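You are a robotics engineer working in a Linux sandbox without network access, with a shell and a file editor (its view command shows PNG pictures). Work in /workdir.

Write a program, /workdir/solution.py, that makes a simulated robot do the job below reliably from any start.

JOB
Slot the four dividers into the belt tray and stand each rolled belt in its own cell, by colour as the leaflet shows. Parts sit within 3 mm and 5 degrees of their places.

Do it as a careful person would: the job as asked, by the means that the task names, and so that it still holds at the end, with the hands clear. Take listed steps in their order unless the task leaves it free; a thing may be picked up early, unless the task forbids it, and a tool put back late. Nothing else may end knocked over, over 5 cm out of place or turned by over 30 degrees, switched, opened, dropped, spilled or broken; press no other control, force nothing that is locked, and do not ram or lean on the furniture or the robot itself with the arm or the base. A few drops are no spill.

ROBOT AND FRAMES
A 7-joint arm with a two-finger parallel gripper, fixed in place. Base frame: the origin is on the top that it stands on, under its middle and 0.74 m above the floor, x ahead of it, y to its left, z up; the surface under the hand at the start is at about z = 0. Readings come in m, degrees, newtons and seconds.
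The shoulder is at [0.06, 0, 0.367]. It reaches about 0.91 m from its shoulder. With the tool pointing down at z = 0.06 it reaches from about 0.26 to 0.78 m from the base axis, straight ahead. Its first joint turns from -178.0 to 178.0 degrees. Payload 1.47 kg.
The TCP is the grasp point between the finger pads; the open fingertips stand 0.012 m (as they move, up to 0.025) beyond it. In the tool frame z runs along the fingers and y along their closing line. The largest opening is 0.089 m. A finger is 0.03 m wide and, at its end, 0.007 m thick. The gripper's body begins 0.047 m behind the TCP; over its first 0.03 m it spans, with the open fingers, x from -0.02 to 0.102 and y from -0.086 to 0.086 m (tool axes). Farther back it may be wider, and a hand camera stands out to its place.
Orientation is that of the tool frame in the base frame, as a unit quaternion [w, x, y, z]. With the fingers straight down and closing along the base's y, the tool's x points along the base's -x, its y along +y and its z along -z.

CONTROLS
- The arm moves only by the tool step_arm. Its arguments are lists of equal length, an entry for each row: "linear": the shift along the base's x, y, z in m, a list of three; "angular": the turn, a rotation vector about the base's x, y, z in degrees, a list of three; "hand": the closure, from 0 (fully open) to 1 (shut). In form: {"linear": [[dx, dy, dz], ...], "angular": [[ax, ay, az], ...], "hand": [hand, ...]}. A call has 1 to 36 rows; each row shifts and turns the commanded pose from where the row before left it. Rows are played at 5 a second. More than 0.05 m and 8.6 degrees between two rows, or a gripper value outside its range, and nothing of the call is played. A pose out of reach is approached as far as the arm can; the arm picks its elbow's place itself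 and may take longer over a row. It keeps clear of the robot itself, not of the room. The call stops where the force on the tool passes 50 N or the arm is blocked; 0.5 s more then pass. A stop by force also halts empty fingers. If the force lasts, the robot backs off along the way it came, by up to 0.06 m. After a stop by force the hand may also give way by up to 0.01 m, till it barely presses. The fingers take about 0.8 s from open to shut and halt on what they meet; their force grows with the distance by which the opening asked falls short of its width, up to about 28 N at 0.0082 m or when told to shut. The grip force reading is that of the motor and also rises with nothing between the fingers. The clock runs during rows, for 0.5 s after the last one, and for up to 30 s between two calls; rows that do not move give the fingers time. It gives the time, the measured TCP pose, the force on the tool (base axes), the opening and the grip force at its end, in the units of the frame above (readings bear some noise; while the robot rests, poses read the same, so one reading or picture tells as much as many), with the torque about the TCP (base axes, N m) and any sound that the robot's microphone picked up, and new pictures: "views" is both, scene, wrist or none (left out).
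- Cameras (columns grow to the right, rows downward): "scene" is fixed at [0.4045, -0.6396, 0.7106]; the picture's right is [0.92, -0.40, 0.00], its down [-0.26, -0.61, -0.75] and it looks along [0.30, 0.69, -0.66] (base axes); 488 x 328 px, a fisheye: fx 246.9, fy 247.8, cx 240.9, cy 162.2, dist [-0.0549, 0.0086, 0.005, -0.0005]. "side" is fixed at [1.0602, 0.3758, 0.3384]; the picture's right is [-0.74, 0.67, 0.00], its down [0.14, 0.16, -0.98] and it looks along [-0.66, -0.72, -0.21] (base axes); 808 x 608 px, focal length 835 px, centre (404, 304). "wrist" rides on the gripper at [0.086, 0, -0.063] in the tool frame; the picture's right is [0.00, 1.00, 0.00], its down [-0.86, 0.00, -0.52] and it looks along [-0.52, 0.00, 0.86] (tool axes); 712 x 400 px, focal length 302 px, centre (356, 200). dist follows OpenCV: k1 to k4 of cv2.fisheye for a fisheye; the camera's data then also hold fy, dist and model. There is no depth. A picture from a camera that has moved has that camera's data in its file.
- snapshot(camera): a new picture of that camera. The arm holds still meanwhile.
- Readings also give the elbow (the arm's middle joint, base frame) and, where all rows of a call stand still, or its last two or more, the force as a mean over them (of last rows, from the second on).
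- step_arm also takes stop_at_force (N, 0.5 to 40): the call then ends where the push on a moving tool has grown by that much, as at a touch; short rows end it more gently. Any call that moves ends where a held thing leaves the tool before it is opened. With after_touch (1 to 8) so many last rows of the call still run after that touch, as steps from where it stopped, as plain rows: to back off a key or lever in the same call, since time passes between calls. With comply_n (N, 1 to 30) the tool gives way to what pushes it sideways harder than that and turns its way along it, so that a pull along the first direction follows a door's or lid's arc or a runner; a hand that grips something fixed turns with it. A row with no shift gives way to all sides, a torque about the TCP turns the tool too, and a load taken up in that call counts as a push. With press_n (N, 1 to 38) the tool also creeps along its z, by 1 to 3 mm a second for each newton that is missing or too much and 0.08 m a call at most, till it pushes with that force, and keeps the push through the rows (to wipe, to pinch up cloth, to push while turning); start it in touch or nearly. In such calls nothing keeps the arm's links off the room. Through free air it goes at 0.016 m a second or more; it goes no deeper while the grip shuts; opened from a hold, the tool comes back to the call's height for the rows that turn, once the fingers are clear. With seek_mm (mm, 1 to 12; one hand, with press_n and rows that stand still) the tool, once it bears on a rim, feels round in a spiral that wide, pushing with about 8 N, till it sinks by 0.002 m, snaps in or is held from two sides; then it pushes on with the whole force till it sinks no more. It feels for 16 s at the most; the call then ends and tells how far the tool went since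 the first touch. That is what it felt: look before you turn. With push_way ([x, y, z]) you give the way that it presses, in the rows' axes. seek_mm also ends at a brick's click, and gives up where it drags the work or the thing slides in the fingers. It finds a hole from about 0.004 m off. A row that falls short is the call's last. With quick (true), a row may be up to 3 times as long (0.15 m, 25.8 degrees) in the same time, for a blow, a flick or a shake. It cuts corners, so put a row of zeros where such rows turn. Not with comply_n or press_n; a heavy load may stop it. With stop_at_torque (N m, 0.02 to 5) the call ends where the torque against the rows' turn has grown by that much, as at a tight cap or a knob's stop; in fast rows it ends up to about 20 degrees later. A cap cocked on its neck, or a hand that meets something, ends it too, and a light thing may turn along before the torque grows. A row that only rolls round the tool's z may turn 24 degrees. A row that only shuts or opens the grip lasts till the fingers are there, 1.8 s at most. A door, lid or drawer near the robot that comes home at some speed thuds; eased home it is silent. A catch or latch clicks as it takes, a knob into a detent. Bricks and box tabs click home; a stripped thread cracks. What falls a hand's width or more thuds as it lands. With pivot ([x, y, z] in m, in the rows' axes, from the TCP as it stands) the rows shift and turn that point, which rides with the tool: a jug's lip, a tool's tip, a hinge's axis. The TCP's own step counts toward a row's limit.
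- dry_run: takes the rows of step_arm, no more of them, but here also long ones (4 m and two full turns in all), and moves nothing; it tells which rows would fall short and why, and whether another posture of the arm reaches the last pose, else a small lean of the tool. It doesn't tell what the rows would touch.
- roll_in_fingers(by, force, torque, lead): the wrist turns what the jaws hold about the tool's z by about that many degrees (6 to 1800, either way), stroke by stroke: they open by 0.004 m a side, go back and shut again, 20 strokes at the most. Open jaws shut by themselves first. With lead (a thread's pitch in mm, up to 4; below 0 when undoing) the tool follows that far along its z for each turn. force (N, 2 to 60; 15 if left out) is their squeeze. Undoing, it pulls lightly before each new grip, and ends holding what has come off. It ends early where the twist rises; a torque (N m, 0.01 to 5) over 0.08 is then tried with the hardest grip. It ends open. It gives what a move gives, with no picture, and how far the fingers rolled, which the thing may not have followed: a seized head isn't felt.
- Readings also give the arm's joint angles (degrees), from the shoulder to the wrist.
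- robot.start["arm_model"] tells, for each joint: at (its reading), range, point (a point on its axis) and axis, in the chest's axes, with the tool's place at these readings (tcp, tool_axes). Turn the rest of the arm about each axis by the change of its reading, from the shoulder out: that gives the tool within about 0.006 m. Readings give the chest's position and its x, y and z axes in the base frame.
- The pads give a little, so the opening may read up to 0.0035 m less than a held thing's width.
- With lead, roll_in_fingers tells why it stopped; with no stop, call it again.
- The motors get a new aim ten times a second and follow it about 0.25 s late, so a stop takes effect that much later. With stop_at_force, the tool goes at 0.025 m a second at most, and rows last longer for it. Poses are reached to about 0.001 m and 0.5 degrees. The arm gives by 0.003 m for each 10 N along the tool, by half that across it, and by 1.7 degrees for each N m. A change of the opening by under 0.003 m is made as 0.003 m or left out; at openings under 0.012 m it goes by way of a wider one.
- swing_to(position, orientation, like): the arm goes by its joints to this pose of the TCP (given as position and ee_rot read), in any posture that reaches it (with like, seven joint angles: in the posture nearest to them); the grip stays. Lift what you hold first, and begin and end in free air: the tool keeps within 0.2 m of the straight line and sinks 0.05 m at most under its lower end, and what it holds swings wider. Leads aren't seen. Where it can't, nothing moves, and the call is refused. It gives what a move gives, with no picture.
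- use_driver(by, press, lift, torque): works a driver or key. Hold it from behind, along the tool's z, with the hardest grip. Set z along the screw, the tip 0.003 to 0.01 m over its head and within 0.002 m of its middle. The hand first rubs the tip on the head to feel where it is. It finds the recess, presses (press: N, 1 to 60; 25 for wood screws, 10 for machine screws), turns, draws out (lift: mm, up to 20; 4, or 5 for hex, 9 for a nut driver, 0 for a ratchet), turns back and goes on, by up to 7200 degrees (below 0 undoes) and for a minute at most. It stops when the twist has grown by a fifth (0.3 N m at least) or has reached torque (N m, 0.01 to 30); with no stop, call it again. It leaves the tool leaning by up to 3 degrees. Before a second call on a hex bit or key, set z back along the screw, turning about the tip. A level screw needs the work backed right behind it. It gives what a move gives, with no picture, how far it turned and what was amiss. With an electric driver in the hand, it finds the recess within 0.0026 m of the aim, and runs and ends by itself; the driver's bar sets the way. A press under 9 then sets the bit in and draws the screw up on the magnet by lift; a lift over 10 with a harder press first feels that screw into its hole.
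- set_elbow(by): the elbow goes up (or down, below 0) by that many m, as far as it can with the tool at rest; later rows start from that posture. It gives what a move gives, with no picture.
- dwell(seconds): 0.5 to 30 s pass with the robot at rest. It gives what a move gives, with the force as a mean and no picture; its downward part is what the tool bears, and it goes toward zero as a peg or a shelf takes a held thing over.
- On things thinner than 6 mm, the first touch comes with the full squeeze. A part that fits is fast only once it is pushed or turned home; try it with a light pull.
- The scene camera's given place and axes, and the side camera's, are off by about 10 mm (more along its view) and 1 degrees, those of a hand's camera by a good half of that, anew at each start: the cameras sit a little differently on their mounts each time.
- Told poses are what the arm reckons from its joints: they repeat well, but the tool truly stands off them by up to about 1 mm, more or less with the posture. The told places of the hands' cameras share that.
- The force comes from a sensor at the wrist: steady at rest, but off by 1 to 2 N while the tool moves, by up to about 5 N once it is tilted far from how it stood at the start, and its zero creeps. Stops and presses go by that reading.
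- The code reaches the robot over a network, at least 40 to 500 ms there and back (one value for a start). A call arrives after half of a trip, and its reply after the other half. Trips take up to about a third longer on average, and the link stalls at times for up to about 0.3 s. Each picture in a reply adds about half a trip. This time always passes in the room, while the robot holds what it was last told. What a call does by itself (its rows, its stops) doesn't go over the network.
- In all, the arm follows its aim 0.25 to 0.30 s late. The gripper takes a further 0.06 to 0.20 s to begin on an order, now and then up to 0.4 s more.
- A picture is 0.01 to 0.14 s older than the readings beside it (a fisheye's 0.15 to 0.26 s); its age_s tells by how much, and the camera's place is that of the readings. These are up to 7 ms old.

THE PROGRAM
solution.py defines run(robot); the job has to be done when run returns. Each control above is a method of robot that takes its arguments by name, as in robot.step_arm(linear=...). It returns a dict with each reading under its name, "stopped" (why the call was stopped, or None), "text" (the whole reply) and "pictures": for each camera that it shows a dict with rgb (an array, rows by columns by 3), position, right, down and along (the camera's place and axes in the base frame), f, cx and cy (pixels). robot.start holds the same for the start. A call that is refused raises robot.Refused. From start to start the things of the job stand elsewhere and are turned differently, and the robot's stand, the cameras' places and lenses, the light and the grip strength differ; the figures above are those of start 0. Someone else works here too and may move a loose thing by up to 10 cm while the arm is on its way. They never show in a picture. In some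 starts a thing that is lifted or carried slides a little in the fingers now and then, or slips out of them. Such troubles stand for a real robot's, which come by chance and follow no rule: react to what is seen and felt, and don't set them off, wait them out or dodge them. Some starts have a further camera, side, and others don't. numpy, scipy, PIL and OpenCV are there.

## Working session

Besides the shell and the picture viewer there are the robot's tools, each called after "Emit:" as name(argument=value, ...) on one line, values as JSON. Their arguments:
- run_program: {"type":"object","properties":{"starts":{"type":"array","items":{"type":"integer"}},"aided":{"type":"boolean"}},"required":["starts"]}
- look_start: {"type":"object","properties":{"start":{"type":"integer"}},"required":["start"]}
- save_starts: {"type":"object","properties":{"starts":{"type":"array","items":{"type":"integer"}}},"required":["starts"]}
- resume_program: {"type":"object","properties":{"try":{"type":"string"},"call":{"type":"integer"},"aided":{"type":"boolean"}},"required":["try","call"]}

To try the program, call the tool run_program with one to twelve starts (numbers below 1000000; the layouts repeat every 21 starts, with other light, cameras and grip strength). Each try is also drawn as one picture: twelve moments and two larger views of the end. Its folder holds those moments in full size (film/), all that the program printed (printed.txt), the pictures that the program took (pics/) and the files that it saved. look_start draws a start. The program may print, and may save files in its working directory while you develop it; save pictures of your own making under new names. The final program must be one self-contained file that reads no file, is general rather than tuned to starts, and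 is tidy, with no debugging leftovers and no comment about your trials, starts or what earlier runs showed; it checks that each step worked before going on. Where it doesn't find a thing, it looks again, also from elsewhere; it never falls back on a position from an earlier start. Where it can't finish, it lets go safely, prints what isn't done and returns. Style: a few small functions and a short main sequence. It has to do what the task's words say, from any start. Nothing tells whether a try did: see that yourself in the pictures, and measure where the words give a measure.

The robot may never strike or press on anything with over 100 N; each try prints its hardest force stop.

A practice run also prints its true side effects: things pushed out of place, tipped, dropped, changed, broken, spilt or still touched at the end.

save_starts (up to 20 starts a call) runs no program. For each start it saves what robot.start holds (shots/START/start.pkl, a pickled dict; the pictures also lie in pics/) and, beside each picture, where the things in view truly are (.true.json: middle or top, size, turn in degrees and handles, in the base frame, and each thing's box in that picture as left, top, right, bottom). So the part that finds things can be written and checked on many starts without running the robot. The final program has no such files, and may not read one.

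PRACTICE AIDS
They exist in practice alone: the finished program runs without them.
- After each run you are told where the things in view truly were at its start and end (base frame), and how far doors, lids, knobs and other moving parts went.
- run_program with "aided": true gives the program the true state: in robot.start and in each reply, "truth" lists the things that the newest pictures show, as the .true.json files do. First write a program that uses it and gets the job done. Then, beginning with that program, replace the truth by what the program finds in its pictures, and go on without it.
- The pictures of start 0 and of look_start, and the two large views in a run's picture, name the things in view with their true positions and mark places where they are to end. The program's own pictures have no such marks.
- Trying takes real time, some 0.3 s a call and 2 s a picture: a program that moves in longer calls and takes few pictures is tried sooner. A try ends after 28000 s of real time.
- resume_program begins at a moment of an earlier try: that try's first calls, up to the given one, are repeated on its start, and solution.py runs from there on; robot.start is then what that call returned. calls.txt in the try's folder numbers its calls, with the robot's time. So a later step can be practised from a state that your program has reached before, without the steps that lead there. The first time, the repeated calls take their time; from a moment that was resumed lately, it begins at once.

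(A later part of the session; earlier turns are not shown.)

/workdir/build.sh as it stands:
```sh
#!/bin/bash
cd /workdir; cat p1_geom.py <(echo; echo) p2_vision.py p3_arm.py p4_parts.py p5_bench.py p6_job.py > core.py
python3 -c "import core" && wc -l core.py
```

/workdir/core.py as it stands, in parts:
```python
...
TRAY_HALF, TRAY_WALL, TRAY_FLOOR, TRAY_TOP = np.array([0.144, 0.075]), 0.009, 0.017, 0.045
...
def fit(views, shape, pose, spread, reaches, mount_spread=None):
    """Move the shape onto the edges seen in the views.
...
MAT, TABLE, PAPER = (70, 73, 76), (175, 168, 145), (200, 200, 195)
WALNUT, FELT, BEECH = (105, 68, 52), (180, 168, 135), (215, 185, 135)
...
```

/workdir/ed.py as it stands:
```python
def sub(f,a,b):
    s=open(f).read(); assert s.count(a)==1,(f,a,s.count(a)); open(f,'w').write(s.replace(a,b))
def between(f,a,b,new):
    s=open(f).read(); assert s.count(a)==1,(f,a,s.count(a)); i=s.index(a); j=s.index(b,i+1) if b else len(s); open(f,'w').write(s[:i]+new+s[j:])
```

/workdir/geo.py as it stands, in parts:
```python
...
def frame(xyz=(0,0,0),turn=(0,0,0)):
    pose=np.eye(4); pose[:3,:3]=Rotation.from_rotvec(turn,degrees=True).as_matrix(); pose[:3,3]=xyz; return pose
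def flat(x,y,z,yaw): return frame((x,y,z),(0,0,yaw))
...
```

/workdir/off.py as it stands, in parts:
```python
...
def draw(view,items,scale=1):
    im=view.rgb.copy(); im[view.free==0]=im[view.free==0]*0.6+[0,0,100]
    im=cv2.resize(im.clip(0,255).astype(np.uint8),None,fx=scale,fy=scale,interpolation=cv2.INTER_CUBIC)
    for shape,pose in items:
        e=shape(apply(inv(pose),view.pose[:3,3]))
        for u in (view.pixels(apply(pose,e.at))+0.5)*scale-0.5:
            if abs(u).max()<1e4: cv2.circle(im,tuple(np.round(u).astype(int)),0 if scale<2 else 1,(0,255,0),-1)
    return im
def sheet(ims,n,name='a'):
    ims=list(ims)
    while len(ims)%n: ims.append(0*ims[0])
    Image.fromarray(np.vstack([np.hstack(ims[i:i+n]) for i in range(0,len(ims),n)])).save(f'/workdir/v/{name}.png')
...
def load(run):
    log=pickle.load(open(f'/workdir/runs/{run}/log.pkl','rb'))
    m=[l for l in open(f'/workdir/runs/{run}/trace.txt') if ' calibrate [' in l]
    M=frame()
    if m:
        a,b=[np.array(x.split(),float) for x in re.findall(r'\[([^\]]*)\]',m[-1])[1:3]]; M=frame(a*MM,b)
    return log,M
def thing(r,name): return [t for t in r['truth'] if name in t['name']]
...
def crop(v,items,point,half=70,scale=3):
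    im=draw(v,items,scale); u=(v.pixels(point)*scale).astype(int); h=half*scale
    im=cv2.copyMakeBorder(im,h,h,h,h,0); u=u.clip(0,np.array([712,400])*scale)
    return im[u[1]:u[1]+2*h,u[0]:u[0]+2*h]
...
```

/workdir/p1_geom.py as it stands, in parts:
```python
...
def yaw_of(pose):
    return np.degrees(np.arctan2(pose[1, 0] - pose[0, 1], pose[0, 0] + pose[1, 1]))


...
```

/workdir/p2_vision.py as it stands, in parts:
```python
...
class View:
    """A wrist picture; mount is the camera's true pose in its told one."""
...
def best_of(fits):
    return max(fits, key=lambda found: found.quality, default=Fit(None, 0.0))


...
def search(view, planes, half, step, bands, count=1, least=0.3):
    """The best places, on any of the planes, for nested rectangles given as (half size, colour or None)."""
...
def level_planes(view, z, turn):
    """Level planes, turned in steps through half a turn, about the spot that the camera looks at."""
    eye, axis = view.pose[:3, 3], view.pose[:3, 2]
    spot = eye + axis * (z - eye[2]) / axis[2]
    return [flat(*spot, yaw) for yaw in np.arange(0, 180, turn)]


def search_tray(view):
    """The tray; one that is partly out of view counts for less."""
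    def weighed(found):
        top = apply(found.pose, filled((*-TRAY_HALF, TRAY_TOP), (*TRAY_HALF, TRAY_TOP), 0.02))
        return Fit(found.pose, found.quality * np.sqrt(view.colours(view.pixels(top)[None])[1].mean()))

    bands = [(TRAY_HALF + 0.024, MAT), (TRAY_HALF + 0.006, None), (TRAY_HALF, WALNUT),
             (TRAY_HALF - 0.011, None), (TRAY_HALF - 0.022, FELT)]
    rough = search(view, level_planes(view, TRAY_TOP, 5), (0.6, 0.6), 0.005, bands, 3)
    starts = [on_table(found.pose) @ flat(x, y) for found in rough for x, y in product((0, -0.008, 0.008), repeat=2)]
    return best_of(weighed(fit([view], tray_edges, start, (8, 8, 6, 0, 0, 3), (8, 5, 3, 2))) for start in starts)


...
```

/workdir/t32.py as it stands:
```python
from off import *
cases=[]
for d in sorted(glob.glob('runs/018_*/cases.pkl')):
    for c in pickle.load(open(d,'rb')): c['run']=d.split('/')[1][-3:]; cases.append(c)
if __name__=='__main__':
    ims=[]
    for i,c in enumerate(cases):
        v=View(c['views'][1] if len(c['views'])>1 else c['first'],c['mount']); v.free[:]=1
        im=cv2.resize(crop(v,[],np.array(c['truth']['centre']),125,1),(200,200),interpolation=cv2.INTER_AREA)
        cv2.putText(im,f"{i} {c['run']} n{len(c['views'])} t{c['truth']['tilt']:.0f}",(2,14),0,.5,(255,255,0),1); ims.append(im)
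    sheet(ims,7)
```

```bash
cd /workdir && ls runs/029_start656 runs/029_start656/pics | head -50; cat runs/029_start656/trace.txt | head; cat > t66.py <<'EOF'
from off import *
log,M=load('029_start656')
bands = [(TRAY_HALF + 0.024, MAT), (TRAY_HALF + 0.006, None), (TRAY_HALF, WALNUT),(TRAY_HALF - 0.011, None), (TRAY_HALF - 0.022, FELT)]
ims=[]
for i,(n,k,r) in enumerate(log[:24]):
    if r.get('pictures') and 'wrist' in r['pictures']:
        v=View(r,frame()); b=search_tray(v)
        rough=search(v, level_planes(v, TRAY_TOP, 5), (0.6, 0.6), 0.005, bands, 3,least=0.05)
        t=best_of(fit([v], tray_edges, flat(.255,.42,0,-90)@flat(x,y), (8, 8, 6, 0, 0, 3), (8, 5, 3, 2)) for x, y in product((0, -0.008, 0.008), repeat=2))
        print(i,'found %.2f'%b.quality,None if b.pose is None else b.pose[:2,3]*1000,'| rough',[(np.round(f.pose[:2,3]*1000),round(float(f.quality),2)) for f in rough],'| true fit %.2f'%t.quality)
        ims.append(draw(v,[(tray_edges,t.pose)]))
sheet(ims[:4],2)
EOF
OMP_NUM_THREADS=1 python3 t66.py
```

```text
runs/029_start656:
calls.txt
core_used.py
film
film.png
log.pkl
pics
printed.txt
solution.py
trace.txt

runs/029_start656/pics:
517_wrist.json
517_wrist.png
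519_wrist.json
519_wrist.png
522_wrist.json
522_wrist.png
525_wrist.json
525_wrist.png
527_wrist.json
527_wrist.png
529_wrist.json
529_wrist.png
531_wrist.json
531_wrist.png
533_wrist.json
533_wrist.png
535_wrist.json
535_wrist.png
537_wrist.json
537_wrist.png
540_wrist.json
540_wrist.png
543_wrist.json
543_wrist.png
545_wrist.json
545_wrist.png
547_wrist.json
547_wrist.png
550_wrist.json
550_wrist.png
553_wrist.json
553_wrist.png
556_wrist.json
556_wrist.png
558_wrist.json
558_wrist.png
560_wrist.json
560_wrist.png
  2   874s   unwind [57.9, -23.6, 2.6, 137.0, 1.8, 41.6, -1.4]
  4   879s   unwind [103.0, -23.3, 2.6, 136.6, 1.5, 42.0, -1.3]
  6   884s   unwind [15.7, -23.5, 0.0, 137.0, 0.0, 41.4, 0.1]
  8   890s     play False  dz 0.1 [-1.1, -1.2, -0.3] [0.2, -0.15, -0.07] SHORT
  8   890s   unwind [64.1, -69.7, 23.6, 150.7, 29.5, 85.4, -21.3]
 10   896s   unwind [-28.9, -23.4, -0.2, 136.9, 0.0, 41.5, -0.2]
 12   902s   unwind [-136.3, -23.5, -3.4, 136.8, -2.1, 41.6, 1.2]
 14   907s   unwind [-72.5, -23.5, -1.6, 137.0, -0.9, 41.3, 0.6]
 15   908s   TROUBLE in find_tray : the tray isn't to be seen
 16   910s   unwind [-72.5, -23.5, -1.6, 137.0, -0.8, 41.2, 0.7]
3 found 0.22 [  1.66 541.44] | rough [(array([ 61., 775.]), 0.35), (array([116., 425.]), 0.35), (array([  6., 550.]), 0.34)] | true fit 0.86
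5 found 0.33 [ 47.14 332.72] | rough [(array([ 53., 340.]), 0.41), (array([ 53., 415.]), 0.4), (array([253., 763.]), 0.37)] | true fit 0.77
7 found 0.23 [314.08  21.44] | rough [(array([257., -28.]), 0.37), (array([316.,  19.]), 0.36), (array([277., -28.]), 0.34)] | true fit 0.74
9 found 0.33 [ 64.45 340.43] | rough [(array([ 63., 333.]), 0.46), (array([116., -86.]), 0.42), (array([  94., -102.]), 0.41)] | true fit 0.79
11 found 0.24 [ 256.73 -140.1 ] | rough [(array([ 265., -136.]), 0.4), (array([ 165., -754.]), 0.4), (array([ 151., -738.]), 0.38)] | true fit 0.00
13 found 0.28 [ -10.95 -190.14] | rough [(array([ -11., -184.]), 0.4), (array([ -20., -201.]), 0.35), (array([ -15., -145.]), 0.31)] | true fit 0.00
15 found 0.33 [  64.75 -180.18] | rough [(array([ 180., -172.]), 0.44), (array([ 186., -157.]), 0.42), (array([  70., -172.]), 0.39)] | true fit 0.00
17 found 0.26 [ 180.83 -166.37] | rough [(array([ 180., -172.]), 0.44), (array([ 186., -157.]), 0.42), (array([ 256., -211.]), 0.39)] | true fit 0.00
19 found 0.23 [ 264.22 -139.85] | rough [(array([ 165., -753.]), 0.4), (array([ 270., -135.]), 0.39), (array([ 158., -738.]), 0.38)] | true fit 0.00
21 found 0.52 [   8.63 -176.12] | rough [(array([  19., -186.]), 0.39), (array([  27., -203.]), 0.33), (array([  33., -175.]), 0.29)] | true fit 0.00
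```

View /workdir/v/a.png

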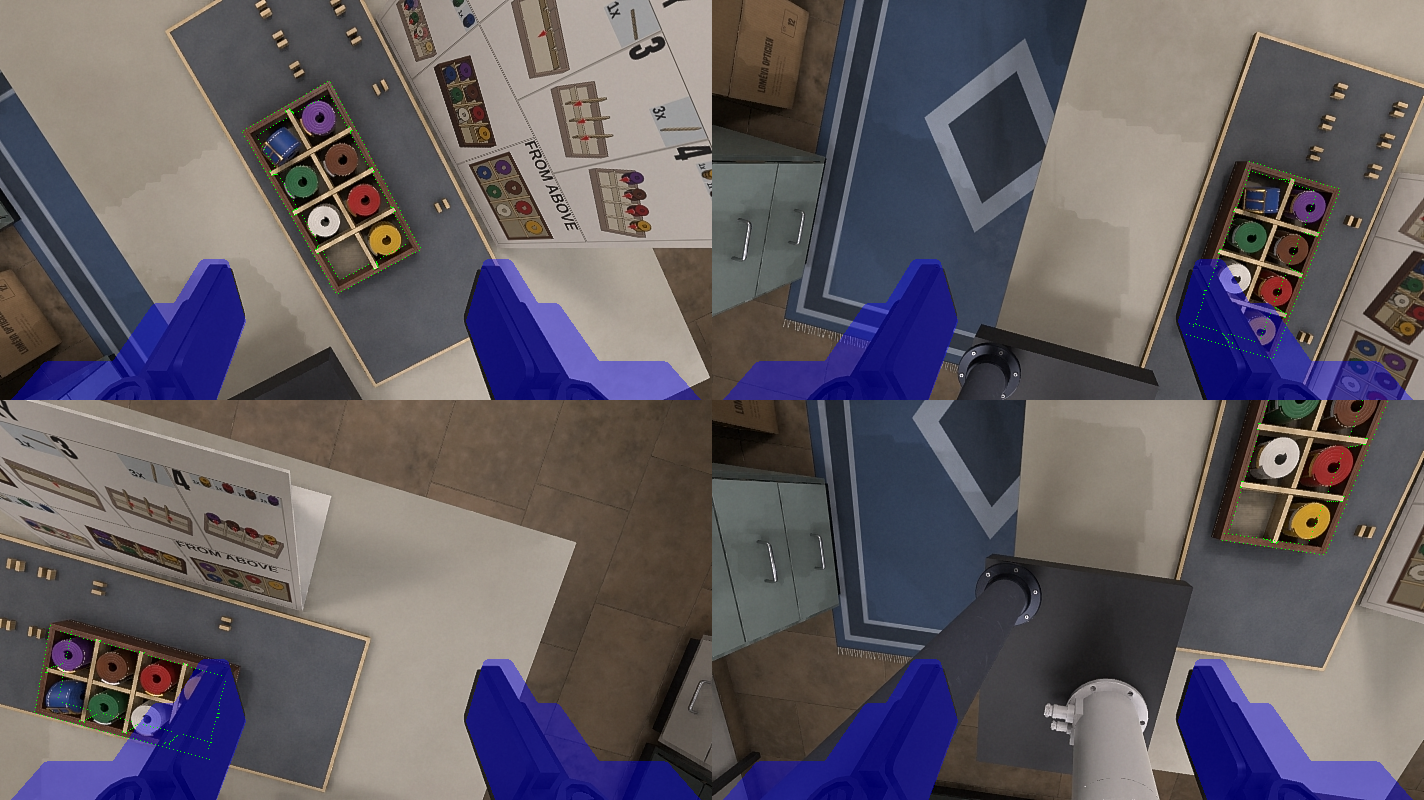

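```bash
cd /workdir; ls -la runs/*/log.pkl 2>/dev/null | awk '{print $5,$9}' | tail -20; ls -d runs/*/pics | head; cat > t67.py <<'EOF'
from off import *
log,M=load('029_start656')
rim = [(TRAY_HALF + 0.024, MAT), (TRAY_HALF + 0.006, None), (TRAY_HALF, WALNUT),(TRAY_HALF - 0.011, None)]
rim2 = [(TRAY_HALF + 0.03, MAT), (TRAY_HALF + 0.006, None), (TRAY_HALF, WALNUT),(TRAY_HALF - 0.009, None)]
for name,bands,step in (('rim',rim,0.005),('rim.003',rim2,0.003)):
  for i,(n,k,r) in enumerate(log):
    if r.get('pictures') and 'wrist' in r['pictures']:
        v=View(r,frame())
        t=fit([v], tray_edges, flat(.255,.42,0,-90), (8, 8, 6, 0, 0, 3), (8, 5, 3, 2))
        if t.quality<0.3: continue
        t0=time.time(); rough=search(v, level_planes(v, TRAY_TOP, 5), (0.6, 0.6), step, bands, 12,least=0.05)
        d=[np.hypot(*(f.pose[:2,3]-(.255,.42)))*1000 for f in rough]
        k=[j for j in range(len(d)) if d[j]<20]
        print(name,i,'rank',k[:1],['%.2f d%.0f y%.0f'%(rough[j].quality,d[j],yaw_of(rough[j].pose)) for j in k[:1]],'top %.2f'%rough[0].quality,'%.1fs'%(time.time()-t0))
EOF
OMP_NUM_THREADS=1 python3 t67.py
```

```text
10564514 runs/015_start129/log.pkl
11422475 runs/015_start131/log.pkl
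10562797 runs/015_start135/log.pkl
31269113 runs/015_start137/log.pkl
32999441 runs/015_start147/log.pkl
13262075 runs/018_start300/log.pkl
38561007 runs/018_start301/log.pkl
28995701 runs/018_start302/log.pkl
13254306 runs/018_start303/log.pkl
16682271 runs/018_start304/log.pkl
28144197 runs/018_start305/log.pkl
13241933 runs/018_start306/log.pkl
28153435 runs/018_start307/log.pkl
22886179 runs/018_start308/log.pkl
16678497 runs/018_start311/log.pkl
40228320 runs/019_start399/log.pkl
27065455 runs/021_start399/log.pkl
25323454 runs/022_start399/log.pkl
13236931 runs/025_start525/log.pkl
18949859 runs/029_start656/log.pkl
runs/003_start1/pics
runs/029_start656/pics
rim 3 rank [0] ['0.53 d7 y90'] top 0.53 2.3s
rim 5 rank [0] ['0.44 d13 y90'] top 0.44 2.2s
rim 7 rank [0] ['0.45 d17 y90'] top 0.45 1.9s
rim 9 rank [0] ['0.49 d8 y90'] top 0.49 2.0s
rim 26 rank [0] ['0.47 d17 y90'] top 0.47 1.9s
rim 30 rank [0] ['0.51 d6 y90'] top 0.51 2.3s
rim 32 rank [0] ['0.50 d18 y90'] top 0.50 2.2s
rim 34 rank [] [] top 0.39 2.0s
rim 36 rank [10] ['0.27 d11 y100'] top 0.35 1.9s
rim 38 rank [0] ['0.62 d4 y90'] top 0.62 2.2s
rim 42 rank [0] ['0.52 d12 y90'] top 0.52 1.9s
rim.003 3 rank [0] ['0.52 d5 y90'] top 0.52 3.1s
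rim.003 5 rank [0] ['0.47 d12 y90'] top 0.47 3.1s
rim.003 7 rank [0] ['0.49 d16 y90'] top 0.49 2.9s
rim.003 9 rank [0] ['0.51 d8 y90'] top 0.51 3.1s
rim.003 26 rank [0] ['0.49 d16 y90'] top 0.49 3.0s
rim.003 30 rank [0] ['0.53 d3 y90'] top 0.53 3.2s
rim.003 32 rank [0] ['0.54 d16 y90'] top 0.54 3.2s
rim.003 34 rank [0] ['0.42 d20 y90'] top 0.42 3.2s
rim.003 36 rank [] [] top 0.38 3.3s
rim.003 38 rank [0] ['0.55 d4 y90'] top 0.55 3.4s
rim.003 42 rank [0] ['0.53 d11 y90'] top 0.53 3.1s
```

```bash
cd /workdir && python3 - <<'EOF'
from ed import *
sub('p2_vision.py','''    """The tray; one that is partly out of view counts for less."""''','''    """The tray, empty or filled; one that is partly out of view counts for less."""''')
sub('p2_vision.py','''    bands = [(TRAY_HALF + 0.024, MAT), (TRAY_HALF + 0.006, None), (TRAY_HALF, WALNUT),
             (TRAY_HALF - 0.011, None), (TRAY_HALF - 0.022, FELT)]
    rough = search(view, level_planes(view, TRAY_TOP, 5), (0.6, 0.6), 0.005, bands, 3)
''','''    rim = [(TRAY_HALF + 0.024, MAT), (TRAY_HALF + 0.006, None), (TRAY_HALF, WALNUT), (TRAY_HALF - 0.011, None)]
    rough = [found for bands in (rim + [(TRAY_HALF - 0.022, FELT)], rim)
             for found in search(view, level_planes(view, TRAY_TOP, 5), (0.6, 0.6), 0.005, bands, 2)]
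''')
EOF
./build.sh; cat > t68.py <<'EOF'
from off import *
log,M=load('029_start656')
for i,(n,k,r) in enumerate(log):
    if r.get('pictures') and 'wrist' in r['pictures']:
        t0=time.time(); b=search_tray(View(r,frame()))
        print(i,'T' if np.hypot(*(b.pose[:2,3]-(.255,.42)))<0.025 else 'f','%.2f'%b.quality,'%.1fs'%(time.time()-t0),end=' | ')
EOF
OMP_NUM_THREADS=1 python3 t68.py
```

```text
1531 core.py
3 T 0.86 2.2s | 5 T 0.62 2.2s | 7 T 0.61 2.1s | 9 T 0.62 2.2s | 11 f 0.24 1.9s | 13 f 0.29 2.1s | 15 f 0.25 2.1s | 17 f 0.26 2.1s | 19 f 0.23 1.9s | 21 f 0.52 2.1s | 24 f 0.22 2.1s | 26 T 0.62 2.1s | 28 f 0.31 2.1s | 30 T 0.85 2.0s | 32 T 0.73 2.1s | 34 T 0.57 2.1s | 36 T 0.55 2.1s | 38 T 0.84 2.1s | 40 f 0.31 2.1s | 42 T 0.71 2.0s | 44 f 0.30 2.2s | 46 f 0.08 1.8s | 
```

Emit:
resume_program(try="028_start656", call=463, aided=true)

```text
start 656: the program ran to its end; ended at 2344 s after 563 calls; force stops 0; side effects: none; picture: runs/030_start656/film.png
truly, at the start (base frame, m): long divider middle [0.395, 0.42, 0.025], turned -90.0 degrees; short divider middle [0.345, 0.61, 0.025], turned 0.0 degrees; short divider middle [0.345, 0.66, 0.025], turned 0.0 degrees; short divider middle [0.345, 0.71, 0.025], turned 0.0 degrees; purple belt roll middle [0.282, 0.2, 0.029], turned 32.0 degrees; brown belt roll middle [0.196, 0.713, 0.029], turned -22.0 degrees; red belt roll middle [0.396, 0.211, 0.029], turned 92.0 degrees; yellow belt roll middle [0.198, 0.181, 0.029], turned -173.0 degrees; blue belt roll middle [0.154, 0.628, 0.029], turned 98.0 degrees; green belt roll middle [0.275, 0.114, 0.029], turned 52.0 degrees; white belt roll middle [0.368, 0.11, 0.029], turned -104.0 degrees; belt tray middle [0.255, 0.42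, 0.028], turned -90.0 degrees; belt board middle [0.29, 0.42, 0.01], turned -90.0 degrees
truly, at the end (base frame, m): long divider middle [0.255, 0.419, 0.031], turned -90.0 degrees; short divider middle [0.254, 0.488, 0.031], turned 0.0 degrees; short divider middle [0.254, 0.42, 0.031], turned -180.0 degrees; short divider middle [0.255, 0.351, 0.031], turned 0.0 degrees; purple belt roll middle [0.287, 0.523, 0.035], turned -151.0 degrees; brown belt roll middle [0.287, 0.454, 0.035], turned -151.0 degrees; red belt roll middle [0.288, 0.385, 0.035], turned -152.0 degrees; yellow belt roll middle [0.287, 0.316, 0.035], turned -153.0 degrees; blue belt roll middle [0.218, 0.523, 0.035], turned -149.0 degrees; green belt roll middle [0.219, 0.454, 0.035], turned -151.0 degrees; white belt roll middle [0.219, 0.385, 0.035], turned -153.0 degrees; belt tray middle [0.254, 0.419, 0.028], turned -90.0 degrees; belt board middle [0.29, 0.42, 0.01], turned -90.0 degrees; leaflet middle [0.539, 0.414, 0.133], turned -89.0 degrees
Going on, as the views of the tray don't agree.
Going on, as the views of the tray don't agree.
Going on, as the fingers missed the blue belt.
Going on, as the blue belt slipped out.
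Going on, as the fingers missed the blue belt.
Going on, as the fingers missed the blue belt.
Going on, as the fingers didn't get round the blue belt.
Going on, as the fingers missed the blue belt.
Going on, as the hand can't get there.
Going on, as the fingers missed the blue belt.
Going on, as the blue belt isn't in its place yet.
Going on, as the blue belt slipped out.
Going on, as the blue belt isn't in its place yet.
Going on, as the blue belt isn't in its place yet.
```

```bash
cd /workdir; grep -v "  tray True\|settle\|inspect.*ok" runs/030_start656/trace.txt | cut -c1-230 | head -130
```

```text
  2   874s   unwind [58.4, -23.3, 2.2, 136.6, 1.4, 41.9, -0.9]
  6   882s find_tray [256.8 421.3 0.0 y-90.4 t0.0]
 22   906s   TROUBLE in calibrate : the views of the tray don't agree
 24   920s   unwind [63.7, -23.5, 1.0, 136.9, 1.0, 41.6, -0.7]
 28   928s find_tray [256.6 421.5 0.0 y-90.4 t0.0]
 44   952s   TROUBLE in calibrate : the views of the tray don't agree
 46   967s   unwind [63.2, -23.3, 1.6, 136.8, 1.1, 41.6, -1.0]
 50   975s find_tray [256.8 421.5 0.0 y-90.4 t0.0]
 66   999s calibrate [255.6 420.2 0.0 y-90.1 t0.0] [ 0.49 -1.75 -7.92] [-0.49  0.02 -0.36]
 70  1014s leaflet [-0.1 34.9 0.0 y0.0 t0.0] ['pur', 'bro', 'red', 'yel', 'whi', 'gre', 'blu']
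 79  1066s stock lon[147   0] lef[ 0 14] mid[-77   0] rig- pur- bro- red- yel- whi- gre- blu-
 79  1066s   loose blue belt [-94.79 -36.7   41.  ] tilt 90 yaw -73.94127330653426 seen None
 95  1099s == PART blue belt astray
100  1109s   sight [-90.0 -19.0 29.9 y142.3 t0.0]
111  1130s   PIN True 4 [-85.8 -40.8 52.7 y36.4 t80.1] astray q0.55 TRUE d[13.2 -5.5  8.8] tilt 90 yaw -74
111  1130s   plans 4 (8.6 w47 [-1.4 20.4 -9.2 y-86.0 t68.0] l0 -> [-220.2 -25.7 45.9 y-179.9 t0.0]) (11.0 w47 [5.1 26.5 -6.6 y-101.0 t68.0] l0 -> [-0.1 -165.5 34.9 y-179.9 t0.0])
117  1152s     play False 6 dz 6.5 [-0.9, -2.8, 0.4] [0.07, -0.22, 0.12] stopped in row 10: the force on the tool changed b
118  1153s   TROUBLE in pick_up : the fingers missed the blue belt
118  1153s == PART blue belt astray
122  1163s   sight [-88.6 -27.2 29.9 y13.7 t0.0]
136  1186s   PIN True 4 [-101.2 -39.7 48.6 y178.3 t100.4] astray q0.62 TRUE d[ 5.2 -9.  10.9] tilt 90 yaw -76
136  1186s   plans 5 (10.9 w47 [-22.4 -15.1 -6.6 y34.0 t68.0] l0 -> [-100.1 -165.6 34.9 y90.1 t0.0]) (8.9 w47 [-18.3 -12.4 -17.5 y34.0 t90.0] l0 -> [-200.1 -165.7 25.9 y135.1 t90.0])
141  1226s     play True 6 dz -0.1 [-0.8, -0.9, -0.7] [0.1, -0.12, 0.01] 
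143  1229s     play False  dz -25.4 [-0.9, -1.2, -1.1] [0.11, -0.14, 0.01] stopped in row 4: the held thing left the tool; th
143  1229s   TROUBLE in check_grip : the blue belt slipped out
143  1229s == PART blue belt astray
148  1239s   sight [-96.1 -25.8 29.9 y22.2 t0.0]
162  1263s   PIN True 4 [-101.0 -10.3 41.8 y-119.0 t101.2] astray q0.53 TRUE d[14.5 -3.6  4.3] tilt 90 yaw -67
162  1263s   plans 2 (11.4 w47 [19.1 22.0 -17.5 y49.0 t90.0] l0 -> [219.8 -5.3 36.9 y135.1 t90.0]) (11.4 w47 [19.1 22.0 -17.5 y-131.0 t90.0] l0 -> [-200.1 -165.7 26.9 y-89.9 t90.0])
167  1304s     play True 6 dz -0.1 [-1.2, -1.2, -0.6] [0.13, -0.17, 0.01] 
170  1310s   TROUBLE in pick_up : the fingers missed the blue belt
170  1310s == PART blue belt astray
174  1316s   sight [-91.2 -26.3 29.9 y-161.5 t0.0]
185  1336s   PIN True 4 [-96.7 -9.7 45.2 y-125.4 t104.7] astray q0.56 TRUE d[13.5 -4.7  8.8] tilt 90 yaw -69
185  1336s   plans 5 (11.0 w47 [17.7 20.4 -6.6 y-131.0 t68.0] l0 -> [-200.1 -165.7 34.9 y-89.9 t0.0]) (8.9 w47 [18.3 12.4 -17.5 y34.0 t90.0] l0 -> [219.8 -5.3 36.9 y135.1 t90.0])
190  1378s     play True 6 dz 2.1 [-2.3, -1.9, 4.3] [0.24, -0.01, 0.08] 
193  1383s   TROUBLE in pick_up : the fingers missed the blue belt
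193  1383s == PART blue belt astray
197  1388s   sight [-87.2 -32.6 29.9 y-98.4 t0.0]
208  1409s   PIN True 4 [-72.4 -32.2 39.2 y-108.3 t89.6] astray q0.70 TRUE d[ 1.8 -0.5 -1.8] tilt 90 yaw -76
208  1409s   plans 0
208  1409s   PUSH
213  1449s     play True 6 dz -0.1 [-1.0, -1.2, -0.4] [0.16, -0.14, -0.01] 
214  1453s     play False 6 dz -0.1 [-1.2, -1.2, -0.2] [0.16, -0.17, 0.0] stopped in row 16: the force on the tool changed b
215  1454s   TROUBLE in pick_up : the fingers didn't get round the blue belt
215  1454s == PART blue belt astray
220  1463s   sight [-122.4 -18.2 29.9 y94.1 t0.0]
231  1484s   PIN False 4 [-72.4 -32.2 39.2 y-108.3 t89.6] astray q0.46 
236  1502s   sight [-119.5 -16.2 29.9 y-90.5 t0.0]
247  1528s   PIN True 4 [-96.6 -15.9 62.3 y52.9 t95.4] astray q0.51 TRUE d[22.4 -1.9 23.1] tilt 90 yaw -90
247  1528s   plans 4 (6.1 w47 [-14.5 7.1 -17.5 y154.0 t90.0] l0 -> [219.8 -5.3 36.9 y45.1 t90.0]) (6.3 w47 [-12.2 10.6 -17.5 y139.0 t90.0] l0 -> [219.8 -5.3 36.9 y45.1 t90.0])
254  1570s     play False 6 dz 6.1 [-1.4, -1.2, 0.3] [0.21, -0.12, -0.03] stopped in row 10: the force on the tool changed b
255  1571s   TROUBLE in pick_up : the fingers missed the blue belt
263  1584s   inspect blue belt [-12.97  15.05  10.3 ] [ -0.96 108.88  83.03] OFF
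263  1584s == PART blue belt astray
267  1594s   sight [-119.5 -19.9 29.6 y101.7 t0.0]
278  1614s   PIN False 4 [-96.6 -15.9 62.3 y52.9 t95.4] astray q0.49 
283  1632s   sight [-123.5 -21.3 29.6 y179.0 t0.0]
294  1656s   PIN False 4 [-96.6 -15.9 62.3 y52.9 t95.4] astray q0.47 
299  1676s   sight [-106.4 -22.1 29.6 y176.7 t0.0]
313  1701s   PIN False 4 [-96.6 -15.9 62.3 y52.9 t95.4] astray q0.43 
317  1720s   sight [-145.2 -33.1 29.6 y-129.1 t0.0]
330  1743s   PIN True 4 [-94.9 -34.9 45.3 y-115.7 t84.4] astray q0.58 TRUE d[ 0.9 -4.6  2.9] tilt 90 yaw -89
330  1743s   plans 0
330  1743s   PUSH
334  1778s   TROUBLE in travel : the hand can't get there
334  1778s == PART blue belt astray
338  1788s   sight [-117.3 -15.7 29.6 y-89.6 t0.0]
349  1808s   PIN True 4 [-134.6 -18.4 49.4 y-121.4 t90.5] astray q0.50 TRUE d[16.1  0.3  8.9] tilt 90 yaw -89
349  1808s   plans 1 (11.1 w47 [-9.5 27.5 -17.5 y-71.0 t90.0] l0 -> [-201.8 -164.2 25.7 y-135.2 t90.0])
354  1848s     play False 6 dz 5.9 [-1.4, -1.5, -0.9] [0.19, -0.19, 0.02] stopped in row 10: the force on the tool changed b
355  1850s   TROUBLE in pick_up : the fingers missed the blue belt
355  1850s == PART blue belt astray
359  1856s   sight [-106.2 -24.6 29.6 y-178.5 t0.0]
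370  1876s   PIN False 4 [-134.6 -18.4 49.4 y-121.4 t90.5] astray q0.44 
375  1894s   sight [-105.6 -24.7 29.6 y-1.3 t0.0]
386  1918s   PIN False 4 [-134.6 -18.4 49.4 y-121.4 t90.5] astray q0.44 
390  1937s   sight [-107.1 -23.0 29.6 y-178.0 t0.0]
401  1958s   PIN False 4 [-134.6 -18.4 49.4 y-121.4 t90.5] astray q0.44 
406  1978s   sight [-147.0 -31.8 29.6 y-120.8 t0.0]
419  2002s   PIN True 4 [-94.8 -34.6 45.3 y-112.9 t84.3] astray q0.60 TRUE d[ 1.3 -4.7  3. ] tilt 90 yaw -90
419  2002s   plans 1 (11.1 w47 [9.5 -27.5 -17.5 y-71.0 t90.0] l0 -> [218.9 -5.9 37.6 y-90.2 t90.0])
425  2043s     play True 6 dz -0.3 [-0.9, -1.9, -1.2] [0.27, -0.11, -0.01] 
427  2047s   picked w 0.0473 [-0.9, -1.2, -1.8] [69.4, 37.0, 3.2, 99.1, 0.8, 50.8, -19.2]
427  2047s   PUT DOWN 1 [218.9 -5.9 37.6 y-90.2 t90.0]
430  2054s     play False 6 dz 15.1 [-1.7, -1.7, 0.4] [0.19, -0.17, 0.06] stopped in row 19: the force on the tool changed b
432  2058s   TROUBLE in put_home : the blue belt isn't in its place yet
432  2058s == PART blue belt astray
436  2064s   sight [202.8 3.7 29.6 y-179.7 t0.0]
447  2086s   PIN True 4 [214.4 -1.4 32.0 y-95.5 t93.8] astray q0.56 TRUE d[ 2.3 -1.7 -1.5] tilt 90 yaw -89
447  2086s   plans 2 (6.6 w47 [1.0 -13.9 -9.4 y94.0 t60.0] l0 -> [-221.2 -24.1 45.6 y-0.2 t0.0]) (8.7 w47 [-3.9 -20.1 -9.2 y79.0 t68.0] l0 -> [-1.8 -165.0 34.6 y-0.2 t0.0])
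453  2111s     play True 6 dz -0.3 [-1.3, -1.5, -1.9] [0.35, -0.09, -0.15] 
455  2114s     play False  dz -7.6 [-1.3, -1.7, -1.6] [0.37, -0.1, -0.16] stopped in row 6: the held thing left the tool; th
455  2114s   TROUBLE in check_grip : the blue belt slipped out
455  2114s == PART blue belt astray
460  2124s   sight [201.6 -24.4 29.6 y-92.4 t0.0]
472  2147s   PIN True 4 [217.6 -24.0 33.9 y-35.4 t90.1] astray q0.68 TRUE d[ 2.  -0.   2.3] tilt 90 yaw -92
472  2147s   plans 3 (6.6 w47 [-11.6 -7.8 -9.4 y34.0 t60.0] l0 -> [-101.8 -164.6 34.6 y89.8 t0.0]) (8.2 w47 [-20.4 -1.4 -9.2 y4.0 t68.0] l0 -> [-221.2 -24.1 45.6 y89.8 t0.0])
478  2172s     play True 6 dz 0.1 [-1.2, -1.5, -1.2] [0.31, -0.11, -0.13] 
480  2175s   picked w 0.0488 [-1.5, -1.7, -2.1] [22.0, -1.0, 18.9, 164.9, 69.9, 27.6, 69.8]
480  2175s   PUT DOWN 1 [-1.8 -165.0 34.6 y89.8 t0.0]
483  2177s   travel took option 1
484  2182s     play False 6 dz 13.2 [-1.3, -1.6, -2.0] [0.33, -0.11, -0.14] stopped in row 18: the force on the tool changed b
486  2184s   TROUBLE in put_home : the blue belt isn't in its place yet
486  2184s == PART blue belt astray
490  2194s   sight [201.0 -24.8 29.6 y-90.9 t0.0]
504  2219s   PIN True 4 [217.3 -22.4 34.4 y-37.2 t90.0] astray q0.70 TRUE d[2.5 0.3 2.8] tilt 90 yaw -91
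504  2219s   plans 3 (6.6 w47 [-11.6 -7.8 -9.4 y34.0 t60.0] l0 -> [-101.8 -164.6 34.6 y89.8 t0.0]) (8.4 w47 [-19.4 -6.7 -9.2 y19.0 t68.0] l0 -> [-1.8 -165.0 34.6 y89.8 t0.0])
511  2245s     play True 6 dz 0.1 [-1.1, -1.8, -1.6] [0.35, -0.02, -0.2] 
513  2249s   picked w 0.0467 [-1.2, -1.7, -2.3] [48.8, 9.0, -21.2, 153.7, 53.5, 49.2, 78.4]
513  2249s   PUT DOWN 1 [-221.2 -24.1 45.6 y89.8 t0.0]
516  2261s     play False 6 dz 16.3 [-1.2, -1.9, -0.9] [0.06, -0.12, 0.17] stopped in row 19: the force on the tool changed b
518  2264s   TROUBLE in put_home : the blue belt isn't in its place yet
529  2280s   inspect blue belt [-66.09 -97.77  -6.85] [ -0.06  -0.15 150.85] OFF
529  2280s == PART blue belt 
534  2288s   measure blue belt [-222.2 -22.2 45.9 y89.3 t0.0] q0.92
534  2288s   plans 4 (0.0 w47 [0.0 0.0 9.1 y-26.0 t0.0] l0 -> [-103.5 -34.5 61.0 y-61.0 t0.0])
541  2303s   hover d [-0.66 -0.18  0.02] [-0.04 -0.06 -0.09] q0.78
543  2307s     play True 6 dz -0.0 [-1.5, -1.6, -1.8] [0.24, -0.22, -0.01] 
545  2311s   picked w 0.0464 [-1.3, -1.4, -2.2] [92.7, 57.6, -27.0, 72.4, 27.4, 56.1, 102.9]
548  2319s   in_hand d [0.73 0.61 0.09] [-0.23  0.25 -0.5 ] q0.80
550  2323s     play True 4 dz 0.3 [-1.2, -1.9, -2.2] [0.3, -0.18, 0.0] 
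551  2324s     play True 4 dz -0.4 [-1.5, -1.6, -2.3] [0.25, -0.22, -0.01] 
554  2328s   measure blue belt [-103.7 -34.1 51.9 y-59.5 t0.0] q0.85
563  2344s cpu 563
```

```bash
cd /workdir; ls -la runs/030_start656/*.pkl; cat > t69.py <<'EOF'
from off import *
log,M=load('030_start656')
ids=[i for i,(n,k,r) in enumerate(log) if r.get('pictures') and 'wrist' in r['pictures']]
print(ids)
ims=[]
for a,b in ((96,111),(194,208),(216,231)):
  for i in [i for i in ids if a<=i<=b][-4:]:
    r=log[i][2]; v=View(r,M); t=thing(r,'blue')
    if t: T=t[0]
    ims.append(crop(v,[],np.array(T['centre']),55,3))
  print(T)
sheet(ims,4)
EOF
OMP_NUM_THREADS=1 python3 t69.py; sed -n '/^def arc/,/^def roll_outline/p' core.py
```

```text
-rw-r--r-- 1 agent agent 97749081 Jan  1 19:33 runs/030_start656/log.pkl
-rw-r--r-- 1 agent agent    16877 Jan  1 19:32 runs/030_start656/states.pkl
[3, 6, 9, 12, 18, 22, 25, 28, 31, 34, 39, 44, 47, 50, 53, 56, 61, 66, 70, 73, 76, 79, 82, 86, 91, 95, 100, 103, 107, 111, 122, 128, 132, 136, 148, 154, 158, 162, 174, 177, 181, 185, 197, 200, 204, 208, 220, 223, 227, 231, 236, 239, 243, 247, 259, 263, 267, 270, 274, 278, 283, 286, 290, 294, 299, 305, 309, 313, 317, 320, 325, 330, 338, 341, 345, 349, 359, 362, 366, 370, 375, 378, 382, 386, 390, 393, 397, 401, 406, 409, 414, 419, 436, 439, 443, 447, 460, 463, 468, 472, 490, 496, 500, 504, 525, 529, 534, 541, 548, 554, 558, 562]
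{'name': 'blue belt roll', 'centre': [0.219, 0.515, 0.041], 'size': [0.051, 0.047, 0.035], 'yaw': -164.0, 'tilt': 90, 'foot_top_z': [0.012, 0.071]}
{'name': 'blue belt roll', 'centre': [0.218, 0.51, 0.041], 'size': [0.051, 0.047, 0.035], 'yaw': -166.0, 'tilt': 90, 'foot_top_z': [0.009, 0.074]}
{'name': 'blue belt roll', 'centre': [0.219, 0.536, 0.041], 'size': [0.051, 0.047, 0.035], 'yaw': 180.0, 'tilt': 90, 'foot_top_z': [0.009, 0.074]}
def arc(angles, radii, z, outward, tint=ANY):
    ray = np.column_stack([np.cos(np.radians(angles)), np.sin(np.radians(angles)), 0 * angles])
    return Edges(ray * np.reshape(radii, (-1, 1)) + Z * z, np.cross(Z, ray), outward * ray,
                 np.tile(tint, (len(ray), 1)))


def spiral(angles):
    """Radius of the roll's outer turn, from the belt's end round to it again."""
    return 0.0219 + 0.0036 * (angles % 360) / 360


def roll_flanks(eye):
    """The two outlines of the roll's side, the near part of its foot, and the buckle's uprights."""
    facing = np.degrees(np.arctan2(eye[1], eye[0]))
    half = np.degrees(np.arccos(min(1, ROLL_WIDE / 2 / np.hypot(*eye[:2]))))
    if half < 45:
        return []
    angles = facing + np.linspace(-half, half, 15)
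    foot = arc(angles, np.where(abs(wrap(angles - BUCKLE_AT)) < 30, BUCKLE_RADIUS, spiral(angles)), MM - ROLL_TALL, 1)
    angles = BUCKLE_AT + np.array([-29.8, -24.7, 24.7, 29.8])
    buckle = arc(angles[abs(wrap(angles - facing)) < half - 15], BUCKLE_RADIUS, 0, 1)
    return [foot] + uprights(zip(foot.at[::14], foot.off[::14])) + uprights(zip(buckle.at, buckle.along))


def roll_top_edges(eye):
    outer, inner, buckle = np.arange(6, 360, 5.0), np.arange(-135, 205, 10.0), np.arange(-53, 3, 5.0)
    ends = [(0, 0.0226, 0.0245, 1, ANY), (214, 0.0059, 0.0078, -1, -DARK),
            (-56.3, 0.0258, 0.0274, -1, ANY), (4.8, 0.0258, 0.0274, 1, ANY)]
    return joined([arc(outer, spiral(outer), 0, 1), arc(inner, 0.0063 + 0.0037 * inner / 360, 0, -1, -DARK),
                   arc(buckle, BUCKLE_RADIUS, 0.3 * MM, 1)]
                  + [line(heading(angle) * start, heading(angle) * end, heading(angle + 90 * side), tint, 0.2 * MM)
                     for angle, start, end, side, tint in ends])


def roll_edges(eye):
    return joined([roll_top_edges(eye)] + roll_flanks(eye))


def roll_outline(eye):
```

View /workdir/v/a.png

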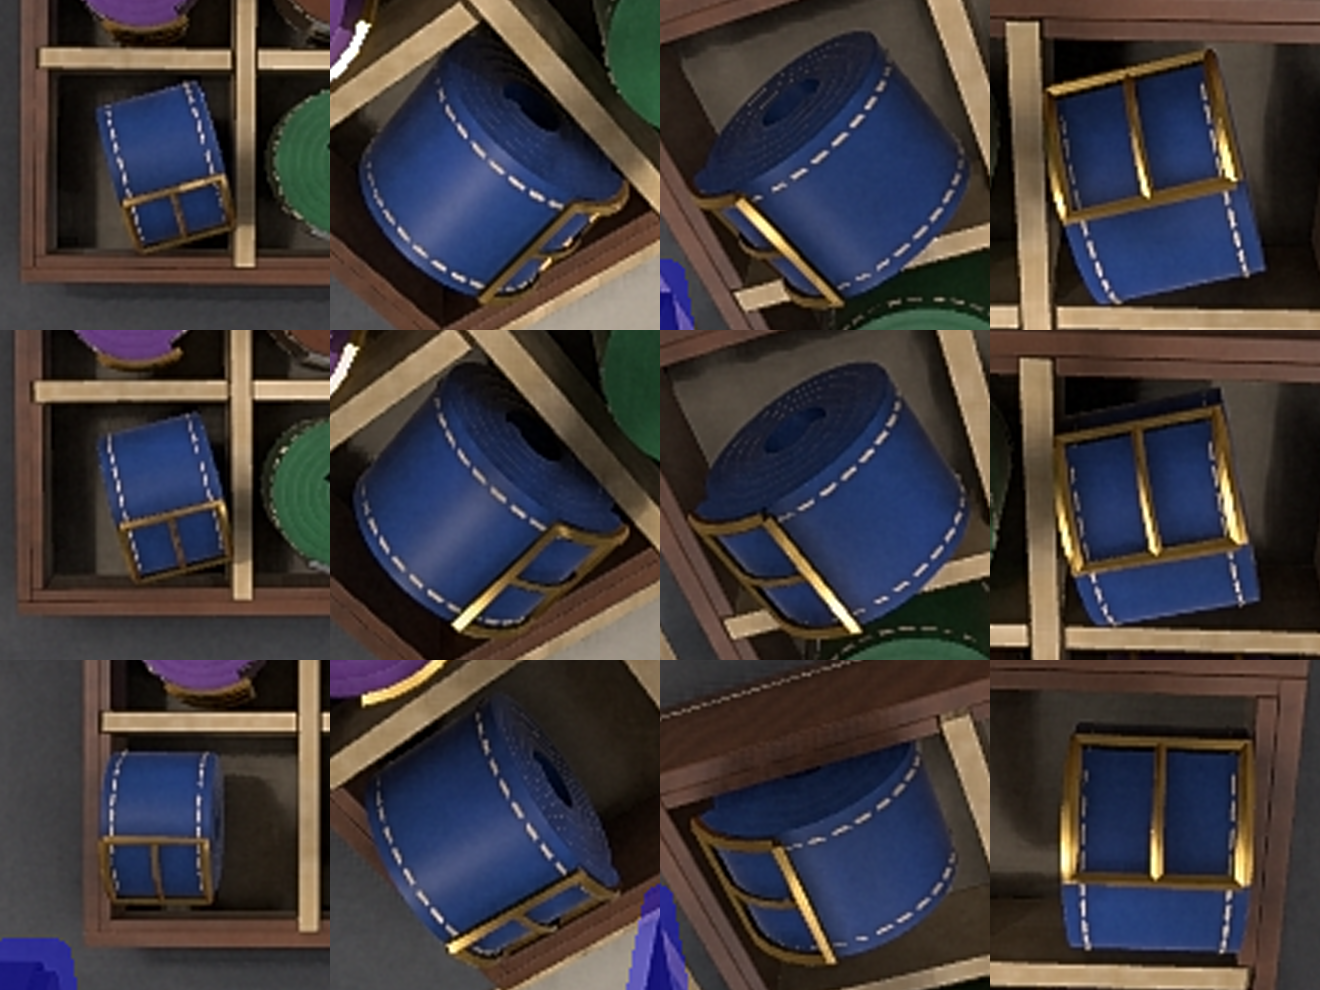

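```bash
cd /workdir && ls -la runs/018_*/cases.pkl 2>/dev/null; cat exp_drop.py; cat exp_rec.py; sed -n 1,40p t33.py
```

```text
-rw-r--r-- 1 agent agent  3434068 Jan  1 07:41 runs/018_start300/cases.pkl
-rw-r--r-- 1 agent agent 10298344 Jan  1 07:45 runs/018_start301/cases.pkl
-rw-r--r-- 1 agent agent 10298391 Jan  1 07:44 runs/018_start302/cases.pkl
-rw-r--r-- 1 agent agent  3434055 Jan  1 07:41 runs/018_start303/cases.pkl
-rw-r--r-- 1 agent agent 10298450 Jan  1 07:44 runs/018_start305/cases.pkl
-rw-r--r-- 1 agent agent  3434068 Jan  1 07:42 runs/018_start306/cases.pkl
-rw-r--r-- 1 agent agent 10298388 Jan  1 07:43 runs/018_start307/cases.pkl
-rw-r--r-- 1 agent agent  6866218 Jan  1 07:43 runs/018_start308/cases.pkl
-rw-r--r-- 1 agent agent 20595343 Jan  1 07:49 runs/018_start309/cases.pkl
-rw-r--r-- 1 agent agent 24026360 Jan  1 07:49 runs/018_start310/cases.pkl
# dev hook: let parts fall on their way, photograph them, go on without them
import os
start=int(os.getcwd().split('start')[-1]); rng=np.random.default_rng(start)
kind=C.Divider if start<309 else C.Roll
gone=set(); home0=C.Bench.is_home; put0=C.put_home
C.Bench.is_home=lambda b,p,*a: (p in gone and sys._getframe(1).f_code.co_name in ("fill","<genexpr>")) or home0(b,p,*a)
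def put(b,p):
    if isinstance(p,kind) and not hasattr(p,'tried') and (rng.random()<0.85 if 'long' not in p.name else start%3==0):
        total=np.linalg.norm((p.pose-b.tray@p.seats[0])[:2,3])+0.06
        r.drop_at=rng.uniform(0.03,0.8*total); say('  will drop after',round(r.drop_at,3),'of',round(total,3))
    p.tried=1; old=None if p.pose is None else p.pose[:3,3].copy()
    known=[(q.name,q.pose) for q in b.parts if q is not p]
    try: put0(b,p)
    except C.Trouble as e:
        if 'slipped' not in str(e): raise
        gone.add(p); tool=b.arm.tool; b.arm.grip(0.061); spot=tool[:3,3]*(1,1,0)+0.02*C.Z
        v=b.look_down_at(spot,0.3); key='long' if 'long' in p.name else 'short' if 'short' in p.name else p.colour
        ts=[t for t in b.arm.reply['truth'] if key in t['name'] and not any(np.linalg.norm(np.array(t['centre'][:2])-q[:2,3])<0.004 for n,q in known if q is not None) and not any(np.linalg.norm(np.array(t['centre'])-c)<0.003 for c in fallen)]
        if not ts: say('  DROPPED',p.name,'not in view'); return
        t=ts[0]; fallen.append(np.array(t['centre'])); first=b.arm.reply
        say('  DROPPED',p.name,'from',rel(tool@C.FLIP),'to',(C.apply(C.inv(b.tray),t['centre'])*1000).round(),'yaw',C.wrap(t['yaw']-C.yaw_of(b.tray)).round(),'tilt',t['tilt'],t.get('foot_top_z'))
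        n0=len(r.log); b.look_round(np.array(t['centre'])+rng.normal(size=3)*0.006,0.26 if key=='long' else 0.2)
        cases.append(dict(name=p.name,truth=t,first=first,views=[x[2] for x in r.log[n0:] if x[2].get('pictures')],known=known,tray=b.tray,board=b.board,white=b.white,mount=b.arm.mount,spot=spot,others=list(fallen[:-1])))
        pickle.dump(cases,open('cases.pkl','wb'))
        if key=='long' or (key=='short' and abs(C.apply(C.inv(b.tray),t['centre'])[0])<0.10): raise Stop()
    finally: r.drop_at=None
class Stop(BaseException): pass
cases=[]; fallen=[]
C.put_home=put
C.inspect=lambda b,parts:None
if kind is C.Divider:
    fill0=C.fill; C.fill=lambda b,parts: fill0(b,parts[:4])
# dev hook: let some parts fall on their way
import os
start=int(os.getcwd().split('start')[-1]); rng=np.random.default_rng(start); put0=C.put_home
odds={0:(1,0.35,0.1),1:(0,0.7,0.15),2:(0,0,0.55)}[start%3]
def put(b,p):
    if not hasattr(p,'tried') and p.pose is not None and rng.random()<odds[0 if 'long' in p.name else 1 if 'short' in p.name else 2]:
        total=np.linalg.norm((p.pose-b.tray@p.seats[0])[:2,3])+0.06
        r.drop_at=rng.uniform(0.04,0.9*total); say('  WILL DROP after',round(r.drop_at,3),'of',round(total,3))
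    p.tried=1
    try: put0(b,p)
    finally: r.drop_at=None
C.put_home=put
from t32 import *
from multiprocessing import Pool
def bench_for(c):
    b=Bench(None); b.tray,b.board,b.white=c['tray'],c['board'],c['white']
    b.parts+=[Roll(n,cell) for n,cell in zip(['purple','brown','red','yellow','white','green','blue'],CELLS)]
    K=dict(c['known'])
    for p in b.parts: p.pose=K.get(p.name)
    b.feet=[Block(b.tray@flat(x,y,FOOT_TOP,a)@flat(s*0.368*L),(0.01,0.011),0) for x,y,a,L in ((0,.14,0,LONG),(-.19,.09,90,SHORT),(-.24,.09,90,SHORT),(-.29,.09,90,SHORT)) for s in (-1,1)]
    p=[p for p in b.parts if p.name==c['name']][0]; p.pose=flat(*c['spot'][:2],TRAY_TOP); p.astray=True
    return b,p
def one(i):
    c=cases[i]; b,p=bench_for(c); t=np.array(c['truth']['centre']); t0=time.process_time()
    views=[View(r,c['mount']) for r in [c['first']]+c['views']]
    m=b.sight(p,views[0]); t1=time.process_time()
    if not m: return f'{i} {c["name"]} nothing',None
    px=np.linalg.norm(views[0].pixels(m[1][:3,3])-views[0].pixels(t))
    import core; Q=[]; bo=core.best_of
    def spy(f): r=bo(f); Q.append(r.quality); return r
    core.best_of=spy; ok=b.pin_down(p,views,m); core.best_of=bo
    return '%2d %-8s px %3.0f | %s q %.2f>%.2f err %s tilt %3.0f true %3.0f astray %d cpu %.0f+%.0f'%(i,c['name'][:8],px,ok,Q[0],Q[-1],((p.middle(p.pose)[:3,3]-t)*1000).round(1),tilt_of(p.pose),c['truth']['tilt'],p.astray,t1-t0,time.process_time()-t1),p.pose if ok else None
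if __name__=='__main__':
    cv2.setNumThreads(1); ids=[int(a) for a in sys.argv[1:]] or range(len(cases))
    R=Pool(2).map(one,ids,1); pickle.dump(dict(zip(ids,[r[1] for r in R])),open('found.pkl','wb'))
    for r in R: print(r[0])
```

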